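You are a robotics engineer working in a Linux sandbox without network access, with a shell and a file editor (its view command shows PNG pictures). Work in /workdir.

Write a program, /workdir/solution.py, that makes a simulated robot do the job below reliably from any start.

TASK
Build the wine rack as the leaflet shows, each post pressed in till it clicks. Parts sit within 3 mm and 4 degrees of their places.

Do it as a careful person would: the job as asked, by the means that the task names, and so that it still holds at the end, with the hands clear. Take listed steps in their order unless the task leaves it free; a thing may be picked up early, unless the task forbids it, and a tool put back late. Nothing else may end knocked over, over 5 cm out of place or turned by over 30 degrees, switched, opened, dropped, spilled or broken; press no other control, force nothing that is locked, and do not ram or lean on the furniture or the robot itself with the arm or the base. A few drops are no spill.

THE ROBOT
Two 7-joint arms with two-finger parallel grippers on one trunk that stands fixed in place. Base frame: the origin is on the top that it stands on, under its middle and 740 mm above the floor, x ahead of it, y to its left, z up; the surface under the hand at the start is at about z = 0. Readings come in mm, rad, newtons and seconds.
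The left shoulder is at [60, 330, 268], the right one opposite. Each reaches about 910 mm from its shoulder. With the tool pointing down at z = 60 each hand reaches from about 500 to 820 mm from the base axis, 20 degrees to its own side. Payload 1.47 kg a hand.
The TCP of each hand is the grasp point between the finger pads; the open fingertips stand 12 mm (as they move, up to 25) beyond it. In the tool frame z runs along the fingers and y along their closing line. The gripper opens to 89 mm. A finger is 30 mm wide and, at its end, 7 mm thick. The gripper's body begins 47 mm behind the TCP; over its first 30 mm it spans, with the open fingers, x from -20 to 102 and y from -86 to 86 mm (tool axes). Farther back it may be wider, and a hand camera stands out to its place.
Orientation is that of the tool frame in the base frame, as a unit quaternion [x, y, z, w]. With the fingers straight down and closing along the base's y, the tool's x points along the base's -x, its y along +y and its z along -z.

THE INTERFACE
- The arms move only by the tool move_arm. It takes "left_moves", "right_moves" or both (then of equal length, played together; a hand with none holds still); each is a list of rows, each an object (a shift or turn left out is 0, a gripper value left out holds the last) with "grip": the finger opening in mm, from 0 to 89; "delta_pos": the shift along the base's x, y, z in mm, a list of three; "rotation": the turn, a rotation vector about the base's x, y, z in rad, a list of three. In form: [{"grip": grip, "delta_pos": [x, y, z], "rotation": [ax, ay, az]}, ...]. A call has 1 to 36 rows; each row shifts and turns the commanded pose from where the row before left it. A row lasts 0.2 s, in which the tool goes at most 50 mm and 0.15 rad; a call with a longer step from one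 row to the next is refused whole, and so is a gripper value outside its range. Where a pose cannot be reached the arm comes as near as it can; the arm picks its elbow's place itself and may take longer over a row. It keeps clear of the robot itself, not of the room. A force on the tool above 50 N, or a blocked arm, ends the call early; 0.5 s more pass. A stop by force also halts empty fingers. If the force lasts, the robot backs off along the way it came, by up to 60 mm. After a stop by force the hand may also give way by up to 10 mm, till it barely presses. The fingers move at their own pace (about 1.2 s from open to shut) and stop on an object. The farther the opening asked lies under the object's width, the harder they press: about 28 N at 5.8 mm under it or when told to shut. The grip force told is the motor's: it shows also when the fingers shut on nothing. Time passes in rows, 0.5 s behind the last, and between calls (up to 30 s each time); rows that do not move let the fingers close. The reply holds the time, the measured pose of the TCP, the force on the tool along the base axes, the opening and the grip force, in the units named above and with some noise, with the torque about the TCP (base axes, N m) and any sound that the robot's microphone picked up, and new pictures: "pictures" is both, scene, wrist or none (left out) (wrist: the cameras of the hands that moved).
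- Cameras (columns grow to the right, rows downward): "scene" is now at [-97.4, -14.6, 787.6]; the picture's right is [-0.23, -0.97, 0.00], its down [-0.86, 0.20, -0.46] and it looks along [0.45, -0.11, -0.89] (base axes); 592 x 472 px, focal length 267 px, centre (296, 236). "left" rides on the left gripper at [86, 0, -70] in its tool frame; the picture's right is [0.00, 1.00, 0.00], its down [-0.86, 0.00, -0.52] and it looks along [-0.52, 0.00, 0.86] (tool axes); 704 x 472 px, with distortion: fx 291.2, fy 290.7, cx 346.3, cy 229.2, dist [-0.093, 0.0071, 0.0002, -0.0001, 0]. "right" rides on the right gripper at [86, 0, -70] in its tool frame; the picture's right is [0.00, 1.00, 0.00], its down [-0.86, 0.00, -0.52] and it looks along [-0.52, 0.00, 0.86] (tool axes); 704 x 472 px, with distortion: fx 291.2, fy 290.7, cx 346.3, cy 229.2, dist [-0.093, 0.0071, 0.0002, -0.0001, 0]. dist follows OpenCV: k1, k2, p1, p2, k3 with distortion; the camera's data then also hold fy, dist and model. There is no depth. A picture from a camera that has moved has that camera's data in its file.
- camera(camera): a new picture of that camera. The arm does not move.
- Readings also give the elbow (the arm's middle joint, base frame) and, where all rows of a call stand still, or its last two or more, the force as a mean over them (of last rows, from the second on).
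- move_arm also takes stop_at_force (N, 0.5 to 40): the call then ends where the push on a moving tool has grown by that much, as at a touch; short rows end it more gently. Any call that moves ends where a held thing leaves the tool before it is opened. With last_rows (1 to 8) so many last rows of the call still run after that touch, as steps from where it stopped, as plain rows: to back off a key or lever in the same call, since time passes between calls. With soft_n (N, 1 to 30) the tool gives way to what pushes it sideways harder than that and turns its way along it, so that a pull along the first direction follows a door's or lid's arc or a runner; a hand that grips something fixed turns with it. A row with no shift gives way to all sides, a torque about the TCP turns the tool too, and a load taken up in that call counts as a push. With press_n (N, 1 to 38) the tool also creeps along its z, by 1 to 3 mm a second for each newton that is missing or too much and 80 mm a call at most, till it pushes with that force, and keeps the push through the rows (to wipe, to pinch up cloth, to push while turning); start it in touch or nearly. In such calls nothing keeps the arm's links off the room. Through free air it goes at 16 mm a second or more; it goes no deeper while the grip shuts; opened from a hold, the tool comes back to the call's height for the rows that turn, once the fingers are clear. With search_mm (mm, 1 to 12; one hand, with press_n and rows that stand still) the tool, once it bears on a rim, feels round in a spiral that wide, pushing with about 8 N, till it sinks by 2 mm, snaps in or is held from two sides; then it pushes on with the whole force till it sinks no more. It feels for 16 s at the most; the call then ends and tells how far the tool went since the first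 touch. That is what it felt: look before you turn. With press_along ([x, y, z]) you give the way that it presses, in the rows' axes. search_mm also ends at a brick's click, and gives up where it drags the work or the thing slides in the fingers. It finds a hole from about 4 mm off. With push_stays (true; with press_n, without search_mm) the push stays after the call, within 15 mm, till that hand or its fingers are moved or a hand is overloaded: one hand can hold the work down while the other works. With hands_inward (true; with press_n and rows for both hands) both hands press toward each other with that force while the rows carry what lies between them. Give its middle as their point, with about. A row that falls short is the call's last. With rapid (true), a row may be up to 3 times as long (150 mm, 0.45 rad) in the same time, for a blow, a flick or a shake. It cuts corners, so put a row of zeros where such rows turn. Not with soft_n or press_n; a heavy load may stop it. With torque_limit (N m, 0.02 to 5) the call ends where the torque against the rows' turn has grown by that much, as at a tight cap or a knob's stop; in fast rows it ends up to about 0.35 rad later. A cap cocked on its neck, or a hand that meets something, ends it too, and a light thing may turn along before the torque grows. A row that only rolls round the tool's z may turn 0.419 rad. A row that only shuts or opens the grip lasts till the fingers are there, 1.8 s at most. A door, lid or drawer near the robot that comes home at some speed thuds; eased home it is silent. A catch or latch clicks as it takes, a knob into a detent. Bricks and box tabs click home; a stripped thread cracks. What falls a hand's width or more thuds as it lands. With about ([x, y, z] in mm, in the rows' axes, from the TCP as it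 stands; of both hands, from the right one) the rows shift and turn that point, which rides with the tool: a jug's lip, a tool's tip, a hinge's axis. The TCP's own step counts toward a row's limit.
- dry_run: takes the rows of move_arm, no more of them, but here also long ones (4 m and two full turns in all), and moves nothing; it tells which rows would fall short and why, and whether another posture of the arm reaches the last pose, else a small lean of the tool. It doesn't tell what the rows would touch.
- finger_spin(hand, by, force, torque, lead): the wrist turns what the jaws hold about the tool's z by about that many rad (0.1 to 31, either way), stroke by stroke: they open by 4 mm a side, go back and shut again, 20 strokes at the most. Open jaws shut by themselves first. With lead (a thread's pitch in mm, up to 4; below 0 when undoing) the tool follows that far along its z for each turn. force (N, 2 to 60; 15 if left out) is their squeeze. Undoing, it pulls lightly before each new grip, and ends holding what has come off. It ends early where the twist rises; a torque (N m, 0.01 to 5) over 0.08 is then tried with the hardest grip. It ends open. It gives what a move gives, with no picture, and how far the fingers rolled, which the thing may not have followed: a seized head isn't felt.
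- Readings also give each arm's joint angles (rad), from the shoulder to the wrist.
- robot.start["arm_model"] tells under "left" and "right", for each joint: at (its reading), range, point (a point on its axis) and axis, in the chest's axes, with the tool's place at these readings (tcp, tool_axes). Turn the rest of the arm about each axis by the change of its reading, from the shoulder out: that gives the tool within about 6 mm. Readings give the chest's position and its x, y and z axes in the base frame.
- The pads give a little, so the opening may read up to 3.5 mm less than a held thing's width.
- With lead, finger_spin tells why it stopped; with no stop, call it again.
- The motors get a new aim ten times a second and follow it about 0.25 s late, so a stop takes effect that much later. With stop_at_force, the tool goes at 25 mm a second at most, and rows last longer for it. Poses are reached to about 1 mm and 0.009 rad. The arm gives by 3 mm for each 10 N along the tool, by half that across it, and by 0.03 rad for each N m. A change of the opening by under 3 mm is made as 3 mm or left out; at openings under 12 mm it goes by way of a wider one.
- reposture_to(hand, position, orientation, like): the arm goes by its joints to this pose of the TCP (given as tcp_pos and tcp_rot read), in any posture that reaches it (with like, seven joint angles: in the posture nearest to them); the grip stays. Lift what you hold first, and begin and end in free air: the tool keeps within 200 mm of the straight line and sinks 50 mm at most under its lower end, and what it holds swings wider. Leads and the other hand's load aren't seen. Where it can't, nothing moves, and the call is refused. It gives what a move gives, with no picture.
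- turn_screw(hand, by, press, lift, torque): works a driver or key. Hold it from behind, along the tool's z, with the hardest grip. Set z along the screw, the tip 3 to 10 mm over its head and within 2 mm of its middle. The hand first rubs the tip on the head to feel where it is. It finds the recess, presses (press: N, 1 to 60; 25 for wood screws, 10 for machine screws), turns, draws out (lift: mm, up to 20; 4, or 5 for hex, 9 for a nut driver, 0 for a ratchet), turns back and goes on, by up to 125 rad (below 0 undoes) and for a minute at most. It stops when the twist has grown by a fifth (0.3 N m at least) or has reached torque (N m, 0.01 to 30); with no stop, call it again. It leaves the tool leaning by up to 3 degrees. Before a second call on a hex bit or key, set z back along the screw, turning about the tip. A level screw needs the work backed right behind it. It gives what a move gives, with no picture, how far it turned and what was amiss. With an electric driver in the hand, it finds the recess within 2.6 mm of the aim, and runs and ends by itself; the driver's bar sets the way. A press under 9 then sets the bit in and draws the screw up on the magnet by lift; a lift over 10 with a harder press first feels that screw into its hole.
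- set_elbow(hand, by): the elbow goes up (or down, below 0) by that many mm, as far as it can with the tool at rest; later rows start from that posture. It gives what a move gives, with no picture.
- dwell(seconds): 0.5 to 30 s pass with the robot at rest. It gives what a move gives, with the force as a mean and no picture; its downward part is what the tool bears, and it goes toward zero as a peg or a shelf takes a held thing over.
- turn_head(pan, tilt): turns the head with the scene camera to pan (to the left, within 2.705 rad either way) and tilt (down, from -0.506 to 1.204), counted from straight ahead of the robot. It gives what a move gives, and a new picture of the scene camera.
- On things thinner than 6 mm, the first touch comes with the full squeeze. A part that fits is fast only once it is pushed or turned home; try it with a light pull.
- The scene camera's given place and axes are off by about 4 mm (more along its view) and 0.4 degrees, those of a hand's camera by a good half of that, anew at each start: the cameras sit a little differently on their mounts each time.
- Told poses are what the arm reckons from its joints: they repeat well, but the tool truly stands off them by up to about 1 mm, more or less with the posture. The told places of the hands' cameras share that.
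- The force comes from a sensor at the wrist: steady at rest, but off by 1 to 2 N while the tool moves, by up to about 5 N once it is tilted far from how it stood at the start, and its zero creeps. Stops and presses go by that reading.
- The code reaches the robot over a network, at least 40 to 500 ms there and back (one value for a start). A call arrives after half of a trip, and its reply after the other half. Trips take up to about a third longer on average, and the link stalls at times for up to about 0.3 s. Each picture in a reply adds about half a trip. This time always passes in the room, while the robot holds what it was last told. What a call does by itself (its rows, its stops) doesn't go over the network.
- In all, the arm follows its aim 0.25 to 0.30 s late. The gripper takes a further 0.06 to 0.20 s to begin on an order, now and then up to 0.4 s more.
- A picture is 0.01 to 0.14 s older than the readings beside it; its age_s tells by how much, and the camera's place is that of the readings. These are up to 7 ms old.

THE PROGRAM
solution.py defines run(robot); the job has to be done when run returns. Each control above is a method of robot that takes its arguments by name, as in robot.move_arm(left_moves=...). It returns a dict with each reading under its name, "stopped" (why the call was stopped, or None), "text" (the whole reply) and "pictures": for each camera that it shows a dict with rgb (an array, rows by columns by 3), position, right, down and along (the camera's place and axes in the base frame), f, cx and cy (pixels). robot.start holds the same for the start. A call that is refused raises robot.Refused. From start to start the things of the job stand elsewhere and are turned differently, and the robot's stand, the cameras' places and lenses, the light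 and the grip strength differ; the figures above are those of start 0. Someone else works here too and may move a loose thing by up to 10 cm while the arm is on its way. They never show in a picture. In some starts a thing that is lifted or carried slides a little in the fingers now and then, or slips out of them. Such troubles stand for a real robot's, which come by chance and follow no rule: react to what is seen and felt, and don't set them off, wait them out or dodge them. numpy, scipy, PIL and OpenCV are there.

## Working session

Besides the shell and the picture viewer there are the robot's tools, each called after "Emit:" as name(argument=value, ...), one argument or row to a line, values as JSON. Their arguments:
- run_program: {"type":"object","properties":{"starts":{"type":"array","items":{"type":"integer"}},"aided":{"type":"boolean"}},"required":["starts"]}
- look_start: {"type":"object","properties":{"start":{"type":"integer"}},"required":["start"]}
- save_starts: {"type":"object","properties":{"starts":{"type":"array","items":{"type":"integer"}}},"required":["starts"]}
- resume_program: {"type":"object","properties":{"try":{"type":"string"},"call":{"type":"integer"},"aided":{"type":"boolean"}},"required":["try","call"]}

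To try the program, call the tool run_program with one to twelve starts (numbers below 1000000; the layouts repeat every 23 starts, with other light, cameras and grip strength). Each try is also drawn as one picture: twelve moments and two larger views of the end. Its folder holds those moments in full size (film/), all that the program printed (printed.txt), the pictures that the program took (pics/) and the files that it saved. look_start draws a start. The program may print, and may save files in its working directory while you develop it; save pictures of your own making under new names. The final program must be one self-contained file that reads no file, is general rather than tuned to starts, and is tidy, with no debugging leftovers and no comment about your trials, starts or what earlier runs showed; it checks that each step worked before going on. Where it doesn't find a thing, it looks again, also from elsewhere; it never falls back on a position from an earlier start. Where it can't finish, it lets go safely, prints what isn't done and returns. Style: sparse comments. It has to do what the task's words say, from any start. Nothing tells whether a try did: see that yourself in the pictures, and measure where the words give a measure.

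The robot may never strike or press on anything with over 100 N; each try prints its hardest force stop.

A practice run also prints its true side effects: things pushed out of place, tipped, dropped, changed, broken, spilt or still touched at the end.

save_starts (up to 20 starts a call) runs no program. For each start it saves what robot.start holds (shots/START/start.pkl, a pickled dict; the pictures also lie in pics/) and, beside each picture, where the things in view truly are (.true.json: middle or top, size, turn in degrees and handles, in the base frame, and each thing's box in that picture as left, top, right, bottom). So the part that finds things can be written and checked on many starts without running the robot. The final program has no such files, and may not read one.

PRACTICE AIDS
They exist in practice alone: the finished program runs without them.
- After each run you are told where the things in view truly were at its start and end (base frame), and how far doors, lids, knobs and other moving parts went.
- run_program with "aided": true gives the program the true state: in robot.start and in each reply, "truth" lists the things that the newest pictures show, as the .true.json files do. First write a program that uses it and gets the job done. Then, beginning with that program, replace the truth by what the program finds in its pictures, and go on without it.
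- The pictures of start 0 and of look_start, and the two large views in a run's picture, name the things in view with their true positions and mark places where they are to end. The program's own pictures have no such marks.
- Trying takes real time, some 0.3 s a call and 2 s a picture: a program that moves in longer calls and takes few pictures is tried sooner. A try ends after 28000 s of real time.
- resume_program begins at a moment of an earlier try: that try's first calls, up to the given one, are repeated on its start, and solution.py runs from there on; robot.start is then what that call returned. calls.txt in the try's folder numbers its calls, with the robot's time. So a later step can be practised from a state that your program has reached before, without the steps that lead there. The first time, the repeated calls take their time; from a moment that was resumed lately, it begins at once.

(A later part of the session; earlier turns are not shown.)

View /workdir/tmp/m.png

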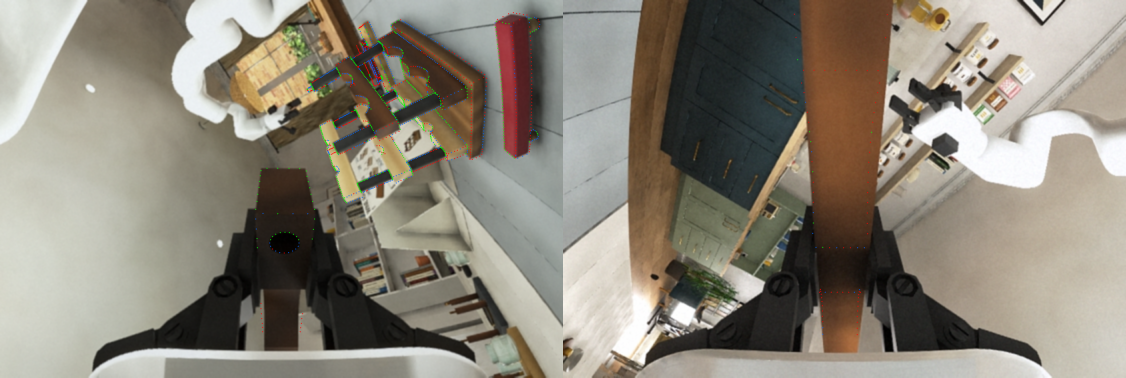

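```bash
cd /workdir && wc -l src/* && cat b.sh x.sh && cat src/c_search.py
```

```text
    73 src/a_geom.py
   273 src/b_shapes.py
   180 src/c_search.py
   327 src/c_vision.py
   109 src/d_kin.py
   215 src/e_arm.py
   150 src/f_rig.py
   224 src/g_lookout.py
   211 src/h_plan.py
   431 src/i_build.py
    29 src/z_dev.py
  2222 total
#!/bin/sh
cd /workdir && python tmp/build.py $1 src/a_geom.py src/b_shapes.py src/c_vision.py src/c_search.py src/d_kin.py src/e_arm.py src/f_rig.py src/g_lookout.py src/h_plan.py src/z_dev.py src/i_build.py && python -m py_compile solution.py && wc -l solution.py
#!/bin/sh
cd /workdir && python tmp/build.py src/a_geom.py src/b_shapes.py src/c_vision.py src/c_search.py src/d_kin.py src/e_arm.py src/f_rig.py src/g_lookout.py src/h_plan.py src/z_dev.py src/i_build.py $1 && python -m py_compile solution.py
from c_vision import *  # DEV


# ---------------------------------------------------------------- searching by colour

ANYWHERE = np.array([[-3000.0, -3000.0], [3000.0, 3000.0]])
RAILS = ("neck rail", "bottle rail")


class Cloud:
    """The colours that some views show at the cells of a block of space."""

    CELL = 5.0

    def __init__(self, views, low, high, solids=NO_SOLIDS, table=ANYWHERE):
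        axes = [np.arange(a, b + 1, self.CELL) for a, b in zip(low, high)]
        self.low, self.shape, self.points = np.array(low, float), [len(axis) for axis in axes], lattice(*axes)
        self.labels = np.array([view.labels_at(self.points, solids, table) for view in views])
        self.seen = (self.labels != UNSEEN).sum(0)

    def votes(self, colour):
        return (self.labels == LABEL[colour]).sum(0)

    def evidence(self, colour):
        share = (self.votes(colour) - self.votes("table")) / np.maximum(self.seen, 2)
        return ndimage.gaussian_filter(np.maximum(share, 0).reshape(self.shape), 0.7, mode="nearest")

    def erase(self, colour, pose, half):
        within = (np.abs(apply(inverse(pose), self.points)) < half).all(1)
        self.labels[within & (self.labels == LABEL[colour])] = OTHER

    def best_place(self, colour, core, halo, attitudes, heights, random):
        """The pose that has most of the colour at its core points and least at its halo points."""
        field = np.pad(self.evidence(colour), 1)
        offsets = np.concatenate([core, halo])
        weights = np.r_[np.full(len(core), 1 / len(core)), np.full(len(halo), -0.5 / max(len(halo), 1))]

        def scores(centres, rots, order):
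            cells = (centres[:, None] + offsets @ np.swapaxes(rots, -1, -2) - self.low) / self.CELL + 1
            return ndimage.map_coordinates(field, np.moveaxis(cells, -1, 0), order=order, prefilter=False) @ weights

        z = self.points[:, 2]
        seeds = self.points[(field[1:-1, 1:-1, 1:-1].ravel() > 0.25) & (z >= heights[0]) & (z <= heights[1])]
        if not len(seeds):
            return None, 0.0
        seeds = random.permutation(seeds)[:int(6e6 / len(attitudes) / len(offsets))]
        table = np.array([scores(seeds, rot, 0) for rot in attitudes])
        attitude, seed = np.unravel_index(table.argmax(), table.shape)
        pose, level = frame(seeds[seed], attitudes[attitude]), np.allclose(attitudes[:, 2, 2], 1)
        for size in (1, 1, 0.6, 0.4, 0.25):
            twists = size * random.normal(size=(300, 6)) * ([7, 7, 0, 0, 0, 0.05] if level else [6, 6, 4, 0.07, 0.07, 0.07])
            found = scores(pose[:3, 3] + twists[:, :3], rotvec(twists[:, 3:]) @ pose[:3, :3], 1)
            pose = twisted(pose, twists[np.argsort(-found)[:12]].mean(0))
        return pose, found.max()


def attitudes(yaws, tilts=(0,)):
    """Rotations of the x axis to so many headings at each of these tilts (degrees)."""
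    return Rotation.from_euler("ZY", [(yaw * 360 / yaws, tilt) for tilt in tilts for yaw in range(yaws)
                                      if tilt or yaw < yaws / 2], degrees=True).as_matrix()


def footprint(length, width):
    """Points inside a flat rectangle and points round it."""
    xs, ys = np.linspace(-1, 1, 11) * (length / 2 - 5), np.linspace(-1, 1, 1 + int(width / 30)) * max(width / 2 - 11, 0)
    sides = lattice(xs[1::2], np.array(SIGNS) * (width / 2 + 9), [0])
    return lattice(xs, ys, [0]), np.concatenate([sides, lattice(np.array(SIGNS) * (length / 2 + 8), ys, [0])])


def resting_poses(kind, axis):
    """How a part whose length runs along the x axis of `axis` may rest on the table or in a holder."""
    flat = frame(axis[:3, 3] * [1, 1, 0], rotvec(EZ * heading(axis)))
    if kind == "base":
        return [flat @ frame(18 * EZ)]
    if kind == "holder":
        return [flat @ turn(EZ, a) @ frame([0, -28, 9]) for a in (0, np.pi)]
    if kind == "post" and abs(axis[2, 0]) > 0.7:
        return [frame(flat[:3, 3] + 51 * EZ)]
    if kind == "post":
        return [flat @ frame(11 * EZ) @ turn(EY, s * np.pi / 2) for s in SIGNS]
    height, off = (16, 7) if kind == "top bar" else (18, 0)
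    return ([flat @ frame(height * EZ) @ turn(EX, a) for a in (0, np.pi)]
            + [flat @ frame(11 * EZ) @ turn(EX, s * np.pi / 2) @ frame(-off * EZ) for s in SIGNS])


def leaning_poses(kind, axis):
    if kind == "post":
        return [axis @ turn(EY, s * np.pi / 2) for s in SIGNS]
    return [axis @ turn(EX, k * np.pi / 4) @ frame(-7 * EZ * (kind == "top bar")) for k in range(8)]


LOOSE = stiffness(12, 0.25)
NEARLY_FLAT = stiffness([20, 20, 3], [0.01, 0.01, 0.3])
WIDE_REACH = (9.0, 5.0, 3.0, 1.5)


def best_views(views, pose, solids, count=5):
    spots = apply(pose, np.vstack([np.eye(3), -np.eye(3)]) * [50, 12, 20])
    worth = [view.sees(spots, [solids]).mean() / np.linalg.norm(view.pose[:3, 3] - pose[:3, 3]) for view in views]
    return [views[i] for i in np.argsort(worth)[::-1][:count] if worth[i] > 0]


def locate(kind, cloud, random, leaning=False):
    """Takes the likeliest patch for this kind of part out of the cloud, as a frame with x along its length."""
    shape = SHAPES[kind]
    length, width = (POST_BODY, WIDTH) if kind == "post" else 2 * shape.half[:2]
    if kind == "post":
        turns, heights = attitudes(24, (0, 20, 40, 65, 90)), (5, 300)
    elif leaning and width < 30:
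        turns, heights = attitudes(60, (0, 6, 13, 22, 35)), (5, 300)
    else:
        turns, heights = attitudes(72), (10, 25) if kind == "top bar" else (15, 15)
    axis, score = cloud.best_place(shape.colour, *footprint(length, width), turns, heights, random)
    if score < 0.15:
        return None
    cloud.erase(shape.colour, axis, [length / 2 + 8, width / 2 + 5, 22])
    return axis


def credit(shape, fit, views, solids):
    """How well the views bear out a fit, by its edges and by its colour."""
    return min(fit.support, 1.5 * tint(shape, fit.pose, views, solids))


def fit_sliding(shape, pose, views, solids, prior):
    """A fit that is also tried some way along the part's length, where few edges tell its place."""
    first = Fit(shape, pose, views, solids, prior, WIDE_REACH)
    along = first.pose[:3, shape.half.argmax()]
    return max([first] + [Fit(shape, shifted(first.pose, way * along), views, solids, prior) for way in (-18, -9, 9, 18)],
               key=lambda fit: fit.support - 0.02 * (fit is not first))


def identify(kind, axis, views, solids, leaning=False):
    """The best fit among the ways that such a part can lie along this axis, and its credit."""
    shape, views = SHAPES[kind], best_views(views, axis, solids)
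    trials = [(pose, NEARLY_FLAT if kind == "top bar" else ON_TABLE) for pose in resting_poses(kind, axis)]
    if leaning and kind != "base":
        trials += [(pose, LOOSE) for pose in leaning_poses(kind, axis)]

    def merit(fit):
        return fit.support - 0.03 * (fit.prior is LOOSE) - 0.03 * max(sunk(shape, fit.pose, solids) - 3, 0)

    fits = [Fit(shape, pose, views, solids, prior, WIDE_REACH) for pose, prior in trials]
    first = np.array([f.support for f in fits])  # DEV
    fits = [fit_sliding(shape, fit.pose, views, solids, fit.prior) for fit in sorted(fits, key=merit)[-3:]]
    best = max(fits, key=merit)
    report("   identify", kind, show(axis), show(best.pose), first, np.array([f.support for f in fits]), len(views), tint(shape, best.pose, views, solids))  # DEV
    return best, credit(shape, best, views, solids)


def find_table(ground):
    """The table's corners (low, high) from a cloud of the plane z = 0."""
    grey = (ground.votes("table") > ground.seen / 3).reshape(ground.shape[:2])
    patches, _ = ndimage.label(ndimage.binary_opening(grey, iterations=2))
    sizes = np.bincount(patches.ravel())
    grey = (patches > 0) & (sizes[patches] > 0.05 * sizes[1:].max())
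    spans = [np.flatnonzero(grey.sum(1 - axis) > 25)[[0, -1]] for axis in (0, 1)]
    return ground.low[:2] + ground.CELL * np.array(spans).T


def find_leaflet(ground, table, random):
    """The rough pose of the leaflet's board, which leans back from its foot, or None."""
    ground.labels[:, ground.points[:, 0] > table[1, 0] - 10] = OTHER
    across = np.linspace(-205, 205, 15)
    core = np.concatenate([lattice([0, 8], across, [0]), lattice([40, 80], [-205, 205], [0])])
    halo = np.concatenate([lattice([-14], across, [0]), lattice([0, 40, 80], [-225, 225], [0])])
    turns = Rotation.from_rotvec(np.outer(np.linspace(-0.8, 0.8, 33), EZ)).as_matrix()
    foot, score = ground.best_place("cream", core, halo, turns, (0, 0), random)
    report("   leaflet", show(foot), score)  # DEV
    return foot @ frame(-7 * EX) @ turn(EY, 0.5) if score > 0.15 else None


def leaflet_solids(pose, views=(), screens=NO_SOLIDS):
    """The space that the leaflet takes up, with a margin that is slim if the views show its edges well."""
    if pose is None:
        return NO_SOLIDS
    fit = Fit(LEAFLET, pose, views, screens, stiffness([20, 20, 0.1], [0.002, 0.02, 0.1]), WIDE_REACH)
    report("   leaflet", show(fit.pose), fit.support)  # DEV
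    pose, margin = (fit.pose, [2, 8, 0]) if fit.support > 0.55 else (pose, [8, 14, 0])
    return placed(pose, grown(LEAFLET.solids, margin))
```

```bash
cd /workdir && cat src/i_build.py
```

```text
from h_plan import *  # DEV


# ---------------------------------------------------------------- building

FEET = {"post": [[0, 0, -POST_BODY / 2]], "top bar": [[-PEG_Y, 0, -2], [PEG_Y, 0, -2]],
        **{kind: [[-PEG_X, 0, -RAIL_HEIGHT / 2], [PEG_X, 0, -RAIL_HEIGHT / 2]] for kind in RAILS}}
HELD_FAST, HELD_LOOSELY = ([0.7, 0.4, 0.15], [0.002, 0.002, 0.003]), ([0.8, 0.4, 5], [0.006, 0.12, 0.006])
ASTRAY = ([5, 0.4, 5], [0.006, 0.12, 0.006])
TOP_TIER = 13
WHOLE_RACK = span((-126, 126), (-81, 81), (0, 265))[None]
SETTLED = stiffness([1, 1, 0.05], [5e-4, 5e-4, 0.01])


def leaflet_steps():
    """Each part's kind and its pose on the base, in the order of building."""
    steps = []
    for tier in range(3):
        floor = 4 + tier * TIER
        steps += [(kind, frame([0, s * PEG_Y, floor + RAIL_HEIGHT / 2])) for s, kind in zip(SIGNS, RAILS)]
        if tier < 2:
            steps += [("post", frame([e * PEG_X, s * PEG_Y, floor + RAIL_HEIGHT + POST_BODY / 2])) for e in SIGNS for s in SIGNS]
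    return steps + [("top bar", frame([e * PEG_X, 0, floor + RAIL_HEIGHT + 2]) @ turn(EZ, np.pi / 2)) for e in SIGNS]


def seated(kind, pose, seat):
    """Whether a part in this pose stands upright with its feet in their seats."""
    feet, seats = apply(pose, FEET[kind]), apply(seat, FEET[kind])
    off = min(feet - seats, feet[::-1] - seats, key=np.linalg.norm)
    return np.linalg.norm(off[:, :2], axis=1).max() < 4 and off[:, 2].max() < 5 and pose[2, 2] > math.cos(0.07)


class Builder(Planner):
    def __init__(self, robot):
        super().__init__(robot)
        self.steps, self.silent_posts = [("base", np.eye(4))] + leaflet_steps(), 0

    def bearers(self, number):
        """For each foot of a step's part: where it belongs on the base, and the step that put in what bears it."""
        kind, place = self.steps[number]
        return [(foot, next(k for k in reversed(range(number)) if
                            (np.abs(apply(inverse(self.steps[k][1]), foot))[:2] < SHAPES[self.steps[k][0]].half[:2]).all()))
                for foot in apply(place, FEET[kind])]

    def seat(self, number):
        """Where a step's part comes to rest, given how the parts under it stand."""
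        base, (kind, place) = self.rack[0].pose, self.steps[number]
        feet = np.array([apply(base, foot) for foot, _ in self.bearers(number)])
        found = np.array([apply(self.rack[k].pose @ inverse(self.steps[k][1]), foot) for foot, k in self.bearers(number)])
        angle = angle_about(EZ, feet[-1] - feet[0], found[-1] - found[0]) if len(feet) > 1 else 0.0
        share = 0.5 if kind in RAILS else 1.0  # a rail has play, so it is drawn toward its proper place
        return twisted(base @ place, share * np.r_[(found - feet).mean(0)[:2], 0, angle * EZ])

    def pick(self, part, hold):
        arm = hold.arm
        self.park(self.other(arm))
        self.grip(arm, hold.opening)
        self.travel(arm, hold.posture)
        grasp, out, start = inverse(part.pose) @ hold.tool, way_out(hold.tool), part.pose
        above = max(highest(part.solids).max() + 10 - lowest(placed(hold.tool, gripper_solids(hold.opening))).min(), 20)
        for height in (HOVER, above):
            self.reach(arm, shifted(part.pose @ grasp, height * out), within=4)
            self.check_surroundings(part, self.look(arm))
            if np.linalg.norm(part.position - start[:3, 3]) > 25:
                raise Setback(f"the {part.kind} has moved")
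        tool = part.pose @ grasp
        if elbow_room(tool[None], closing_hand(hold.grasp.width, hold.opening), self.obstacles(arm, [part]))[0] < 1:
            raise Setback(f"there is no room for the fingers at the {part.kind}")
        if gap_between(arm.aim, shifted(tool, above * out))[0] > 1.5:
            self.reach(arm, shifted(tool, above * out))
        if self.move(arm, tool, 10, stop_at_force=6):
            self.lose(part)
            raise Setback(f"the fingers met something at the {part.kind}")
        if gap_between(arm.pose, tool)[0] > 1.5:
            self.reach(arm, tool)
        self.close_on(arm, part, hold, tool)
        self.move(arm, shifted(tool, 20 * out), 8)
        lifted = np.array([shifted(tool, height * out) for height in LIFTS])
        self.move(arm, lifted[clearance(placed(lifted, arm.hand()), self.solids(), 12).argmax()], 25)
        self.see_in_hand(arm, self.look(arm))

    def drag(self, part, hold, way):
        """Draws a part along the table under the shut fingertips."""
        arm = hold.arm
        self.park(self.other(arm))
        self.grip(arm, 0)
        self.travel(arm, hold.posture)
        self.lose(part)
        self.reach(arm, shifted(hold.tool, 30 * EZ), within=3)
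        if self.move(arm, shifted(hold.tool, -6 * EZ), 3, stop_at_force=3):
            self.rows(arm, [{}] * 9 + [{"delta_pos": (way / 27).tolist()}] * 27, press_n=6, press_along=[0, 0, -1])
        self.move(arm, shifted(arm.pose, HOVER * EZ), 30)

    def close_on(self, arm, part, hold, tool):
        self.grip(arm, 0)
        if not -4 < arm.opening - hold.grasp.width < 3:
            self.grip(arm, hold.opening)
            if not self.other(arm).held:
                self.lose(part)
            raise Setback(f"the fingers missed the {part.kind}")
        shift, spin = step_between(np.eye(4), inverse(tool) @ arm.pose)
        arm.take(part, hold.grasp._replace(pose=hold.grasp.pose @ frame(shift * [1, 0, 1]) @ turn(EY, spin[1])))

    def check_surroundings(self, part, view):
        for other in self.loose():
            close = clearance(other.solids[None], placed(view.tool, span((-40, 40), (-50, 50), (0, 140))[None]), 60)[0] < 60
            if (other is part or close) and not self.confirm(other, [view]):
                self.lose(other)
                raise Setback(f"a {other.kind} is not where it was")

    def see_in_hand(self, arm, view):
        """Finds how the held part sits in the fingers, in case it has slid."""
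        part, screens, axes = arm.held, self.screens(arm.held), view.tool[:3, :3]

        def fitted(start, freedom, reach):
            return Fit(part.shape, view.tool @ start @ inverse(arm.grasp.pose), [view], screens, stiffness(*freedom, axes), reach)

        def merit(fit):
            return fit.support * min(fit.seen / 35, 1)

        fast = fitted(np.eye(4), HELD_FAST, (2.0, 1.2, 0.8))
        fits = [fitted(np.eye(4), HELD_LOOSELY, (5.0, 3.0, 1.5, 0.8))]
        if max(merit(fast), merit(fits[0])) < 0.7:
            fits += [fitted(frame([x, 0, z]) @ turn(EY, angle), ASTRAY, (6.0, 3.0, 1.5, 0.8))
                     for x in (0, -10, 10) for z in (-9, 0, 9) for angle in (0, -0.12, 0.12, -0.3, 0.3)]
        slid = max(fits, key=merit)
        report("    in hand", show(inverse(view.tool) @ fast.pose @ arm.grasp.pose), fast.support, show(inverse(view.tool) @ slid.pose @ arm.grasp.pose), slid.support, slid.seen)  # DEV
        if max(merit(fast), merit(slid)) < 0.45:
            raise Setback(f"the {part.kind} can't be made out in the hand")
        if merit(slid) > merit(fast) + 0.08:
            report("    SLID")  # DEV
            arm.take(part, arm.grasp._replace(pose=inverse(slid.pose) @ view.tool))
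        else:
            arm.take(part, arm.grasp, inverse(view.tool) @ fast.pose)

    def hand_over(self, giver, seat):
        part, taker = giver.held, self.other(giver)
        self.park(taker)
        meeting = self.plan_meeting(giver, part, giver.grasp, seat)
        if not meeting:
            raise Setback(f"the {part.kind} can't be passed to the other hand")
        give, take = meeting
        self.travel(giver, give.posture)
        self.reach(giver, give.tool, within=4)
        self.see_in_hand(giver, self.look(giver))
        self.grip(taker, take.opening)
        self.travel(taker, take.posture)
        tool = part.pose @ take.grasp.pose
        self.reach(taker, tool @ frame(-50 * EZ), within=2)
        if self.move(taker, tool, 10, stop_at_force=6):
            raise Setback("the hands met")
        self.close_on(taker, part, take, tool)
        giver.held = None
        self.grip(giver, give.opening)
        self.move(giver, giver.aim @ frame(-70 * EZ), 20)
        self.park(giver)
        self.see_in_hand(taker, self.look(taker))

    def take_aim(self, arm, number):
        """Looks at the held part and at what is to bear it."""
        view = self.look(arm)
        self.see_in_hand(arm, view)
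        if not self.follow_rack([view]):
            self.rack_in_doubt = True
            raise Setback("the rack is not where it was")
        for k in {k for _, k in self.bearers(number)} - {0}:
            bearer = self.rack[k]
            fit = Fit(bearer.shape, bearer.pose, [view], self.screens(bearer), SETTLED, (2.0, 1.0))
            report("    bearer", k, fit.pose[:3, 3] - bearer.position, fit.support, fit.seen)  # DEV
            if fit.seen > 25 and fit.support > LIKELY:
                bearer.pose = fit.pose

    def put_in(self, hold, number):
        """Lowers the held part into its seat and lets go."""
        arm, part = hold.arm, hold.arm.held
        twist = inverse(self.seat(number)) @ hold.tool @ inverse(arm.grasp.pose)

        def tool(height):
            return shifted(self.seat(number) @ twist @ inverse(arm.in_hand), height * EZ)

        def height():
            return arm.pose[2, 3] - tool(0)[2, 3]

        def note(word):  # DEV
            report("    " + word, show(inverse(tool(0)) @ arm.pose), arm.force, self.sounds, self.text[:1] if "since" in str(self.text) else "")  # DEV

        self.travel(arm, hold.posture)
        for above in (60, PEG_LENGTH + 9):
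            self.reach(arm, tool(above), within=4)
            self.take_aim(arm, number)
        self.reach(arm, tool(PEG_LENGTH + 3))
        self.move(arm, tool(-14), 3, stop_at_force=12)
        note("down")  # DEV
        for _ in FEET[part.kind]:  # a search may find one foot's hole only
            if 3.5 < height() < PEG_LENGTH + 3:
                self.rows(arm, [{}] * 3, press_n=14, search_mm=3, press_along=[0, 0, -1])
                note("search")  # DEV
        if not -10 < height() < 6:
            arm.shun(hold.posture)
            raise Setback(f"the {part.kind} didn't go in")
        if part.kind not in RAILS:
            self.bear_down(arm, (20, 26))
            note("pressed")  # DEV
        part.pose = self.seat(number)
        self.let_go(arm, hold.opening)

    def bear_down(self, arm, forces):
        """Pushes straight down from a touch, with each of these forces in turn till something clicks."""
        touch, asked = arm.pose, 0.0
        for force in forces:
            if not self.clicked():
                asked += force - (arm.force[2] if asked else 0)
                self.move(arm, twisted(touch, arm.give(-asked * EZ)), 2)
                report("      bear", force, asked, np.concatenate(step_between(touch, arm.pose)), arm.force, self.sounds)  # DEV
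        if asked:
            self.move(arm, arm.pose, 10)

    def let_go(self, arm, opening):
        arm.held = None
        self.grip(arm, opening)
        self.move(arm, shifted(arm.pose, 90 * way_out(arm.pose)), 30)

    def set_down(self, arm):
        """Puts what the hand holds on a free spot of the table."""
        part, (low, high) = arm.held, self.table[:, 1]
        self.park(self.other(arm))
        axes = [frame(spot, rot) for spot in lattice(np.arange(220, 520, 45), np.arange(low + 140, high - 140, 45), [0])
                for rot in attitudes(8, (0, 90) if part.kind == "post" else (0,))]
        poses = np.array([pose for axis in axes for pose in resting_poses(part.kind, axis)])
        poses = poses[(poses @ arm.grasp.pose)[:, 2, 2] < -0.4]
        room = clearance(placed(poses, part.shape.solids), np.concatenate([self.solids(), self.scenery]), 60)
        merit = room - np.linalg.norm(poses[:, :3, 3] - part.position, axis=1) / 30
        holds = ((self.hold(arm, part.kind, poses[k], arm.grasp), merit[k]) for k in np.argsort(-merit)[:min(120, (room > 8).sum())])
        holds = list(itertools.islice((pair for pair in holds if pair[0]), 20))
        if not holds:
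            raise Setback(f"there is no place to put the {part.kind} down")
        hold, _ = min(holds, key=lambda pair: pair[0].cost - pair[1] / 12)
        self.travel(arm, hold.posture)
        self.reach(arm, shifted(hold.tool, 15 * EZ), within=3)
        self.move(arm, shifted(hold.tool, -20 * EZ), 3, stop_at_force=4)
        part.prior = LOOSE
        self.let_go(arm, hold.opening)

    def press_on(self, part, foot, forces):
        """Presses with shut fingertips on the top of the part, over one of its feet."""
        spot = frame([foot[0], foot[1], part.shape.half[2]])
        for pitch in (0, 0.25, -0.25):
            grasp = Grasp(turn(EY, pitch) @ DOWNWARD @ frame(-fingertip(0) * EZ), 0, 0)
            holds = [self.hold(arm, "post", part.pose @ spot, grasp, [part]) for arm in self.arms]
            hold = min(filter(None, holds), key=lambda hold: hold.cost + 5 * hold.arm.is_parked(), default=None)
            if hold:
                break
        else:
            raise Setback(f"the top of the {part.kind} is out of reach")
        arm = hold.arm
        self.park(self.other(arm))
        self.travel(arm, hold.posture)
        self.grip(arm, 0)
        self.reach(arm, shifted(hold.tool, 18 * EZ))
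        touched = self.move(arm, shifted(hold.tool, -10 * EZ), 3, stop_at_force=4)
        report("    thumb", show(inverse(hold.tool) @ arm.pose), arm.force, self.sounds)  # DEV
        if touched:
            self.bear_down(arm, forces)
        self.move(arm, shifted(hold.tool, 70 * EZ), 30)
        self.grip(arm, 44)
        if not touched:
            self.lose(part)
            raise Setback(f"the {part.kind} is not where it was put")

    def sits(self, part, number):
        """Looks whether the part is in its seat, from more sides if one look leaves a doubt."""
        views = [self.look(min(self.arms, key=Arm.is_parked))]
        for last in (False, True):
            self.follow_rack(views)
            seat, screens = self.seat(number), self.screens(part)
            snug = Fit(part.shape, seat, views, screens, SETTLED, (2.0, 1.0))
            free = Fit(part.shape, seat, views, screens, stiffness(4, 0.05))
            report("    sits", show(inverse(self.rack[0].pose @ self.steps[number][1]) @ free.pose), free.support, snug.support, free.seen)  # DEV
            if snug.support > max(free.support - 0.05, CERTAIN) or free.support > CERTAIN and seated(part.kind, free.pose, seat):
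                part.pose = snug.pose
                return True
            views += [] if last else self.views_round(seat[:3, 3])
        return False

    def choose(self, kind, parts, seat):
        """The part to take next and the hold on it. One that the rack hems in is first drawn into the open."""
        for _, group in itertools.groupby(sorted(parts, key=self.turn_of), self.turn_of):
            group = list(group)
            choice = self.plan_fetch(group, seat)
            if choice:
                return choice
            for part in group:
                drag = 0 < self.off_base(part.position) < 120 and self.plan_drag(part)
                if drag:
                    report("  drag", drag[0].arm.name, show(inverse(self.rack[0].pose) @ part.pose), show(inverse(self.rack[0].pose) @ drag[0].tool @ DOWNWARD), drag[1])  # DEV
                    self.drag(part, *drag)
                    raise Setback(f"the {kind} lay too near the rack")
        for part in parts:
            self.lose(part)
        raise Setback(f"no {kind} can be reached")

    def fetch(self, kind, parts, seat):
        part, hold = self.choose(kind, parts, seat)
        report("  pick", hold.arm.name, show(part.pose), "grasp", show(hold.grasp.pose @ DOWNWARD), hold.opening, hold.cost)  # DEV
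        self.grudges.update({part: 1, (part, hold.arm): 0.5, (part, hold.arm, id(hold.grasp)): 1.5})
        self.sounds = []
        self.pick(part, hold)
        return hold.arm

    def bring(self, parts, number):
        """Gets one of these parts into the step's seat, going on with the one in hand if there is one."""
        kind = self.steps[number][0]
        arm = self.busy_arm() or self.fetch(kind, parts, self.seat(number))
        part, hold = arm.held, self.seat_hold(arm, kind, self.seat(number), arm.grasp)
        if not hold:
            self.hand_over(arm, self.seat(number))
            arm = self.other(arm)
            hold = self.seat_hold(arm, kind, self.seat(number), arm.grasp)
        if not hold:
            raise Setback(f"the {kind} can't be seated as it is held")
        self.park(self.other(arm))
        self.put_in(hold, number)
        if not (kind == "post" and self.clicked() or self.sits(part, number)):
            self.lose(part)
            raise Setback(f"the {kind} doesn't sit")
        return part

    def clicked(self):
        return "snap" in self.sounds

    def add(self, number):
        kind = self.steps[number][0]
        parts = [part for part in self.loose() if part.kind == kind and self.suits(part, number)]
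        there = [part for part in parts if seated(kind, part.pose, self.seat(number))]
        part = there[0] if there else self.bring(parts, number)
        if kind == "top bar":
            for foot in FEET[kind]:
                self.press_on(part, foot, (20,))
        if kind != "post" or self.fasten(part, number):
            self.rack[number] = part

    def fasten(self, post, number):
        """Presses a post till it clicks; False if its rail proves to be the one without catches."""
        rail = self.rack[self.bearers(number)[0][1]]
        for _ in range(2):
            if not self.clicked():
                self.press_on(post, FEET["post"][0], (26, 34, 39, 43))
        if self.clicked():
            rail.catches = True
        elif rail.catches or any(other.kind == rail.kind and other.catches is False for other in self.parts):
            self.silent_posts += 1
        else:
            report("PLAIN", rail.kind)  # DEV
            rail.catches = False
        return rail.catches is not False

    def suits(self, part, number):
        return part.catches is not False or number >= TOP_TIER

    def next_step(self):
        """The first step still to do, passing over the posts of a rail that has to come off again."""
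        return next(number for number in range(1, len(self.steps)) if number not in self.rack
                    and all(k in self.rack and self.suits(self.rack[k], k) for _, k in self.bearers(number)))

    def advance(self):
        """Takes the next step. A rail in which no post clicks is rid of its post, put aside and kept for the top."""
        self.search()
        if not self.rack:
            raise Setback("the base is not to be seen")
        for arm in self.arms:
            arm.rest_turn = REST_TURNS[arm.hub_room(REST_TURNS, placed(self.rack[0].pose, WHOLE_RACK)).argmax()]
        for number, part in list(self.rack.items()):
            load = np.concatenate([NO_SOLIDS] + [other.solids for other in self.loose()])
            if not self.suits(part, number) and not self.busy_arm() and clearance(part.solids[None], load)[0] > 3:
                del self.rack[number]
        number = self.next_step()
        report("STEP", number, self.steps[number][0], "call", CALLS[0])  # DEV
        spares = [part for part in self.loose() if self.on_rack(part) and not self.suits(part, number)]
        arm = self.busy_arm()
        if arm and not self.suits(arm.held, number):
            self.set_down(arm)
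        elif spares and not arm:
            self.set_down(self.fetch(spares[0].kind, spares[:1], spares[0].pose))
        else:
            self.add(number)

    def withdraw(self):
        for arm in self.arms:
            if arm.pose[2, 3] < 340:
                self.move(arm, shifted(arm.pose, min(80, 380 - arm.pose[2, 3]) * way_out(arm.pose)), 25)

    def persist(self, action, attempts=8):
        """Tries an action till it works; a part that keeps failing is put down to be taken afresh."""
        for attempt in range(attempts):
            try:
                if attempt:
                    self.withdraw()
                if attempt in (3, 6) and self.busy_arm():
                    self.set_down(self.busy_arm())
                action()
                return None
            except (Setback, self.robot.Refused) as setback:
                report("SETBACK", setback)  # DEV
                trouble = setback
        return trouble

    def clear_away(self):
        for arm in self.arms:
            if arm.held:
                self.set_down(arm)
        for arm in sorted(self.arms, key=Arm.is_parked):
            self.park(arm)

    def build(self):
        trouble = self.persist(self.survey, attempts=3)
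        while not trouble and len(self.rack) < len(self.steps):
            trouble = self.persist(self.advance)
        if trouble:
            left = collections.Counter(kind for number, (kind, _) in enumerate(self.steps) if number and number not in self.rack)
            print(f"Not done, as {trouble}. Still to be put in:", ", ".join(f"{n} x {kind}" for kind, n in left.items()))
            self.withdraw()
        if self.persist(self.clear_away, attempts=3):
            print("Not done: the hands could not be taken back to their rest.")
        elif self.silent_posts:
            print(f"Not done: {self.silent_posts} of the posts stand in their holes but did not click.")
        elif not trouble:
            print("The wine rack is built.")


def run(robot):
    Builder(robot).build()
```

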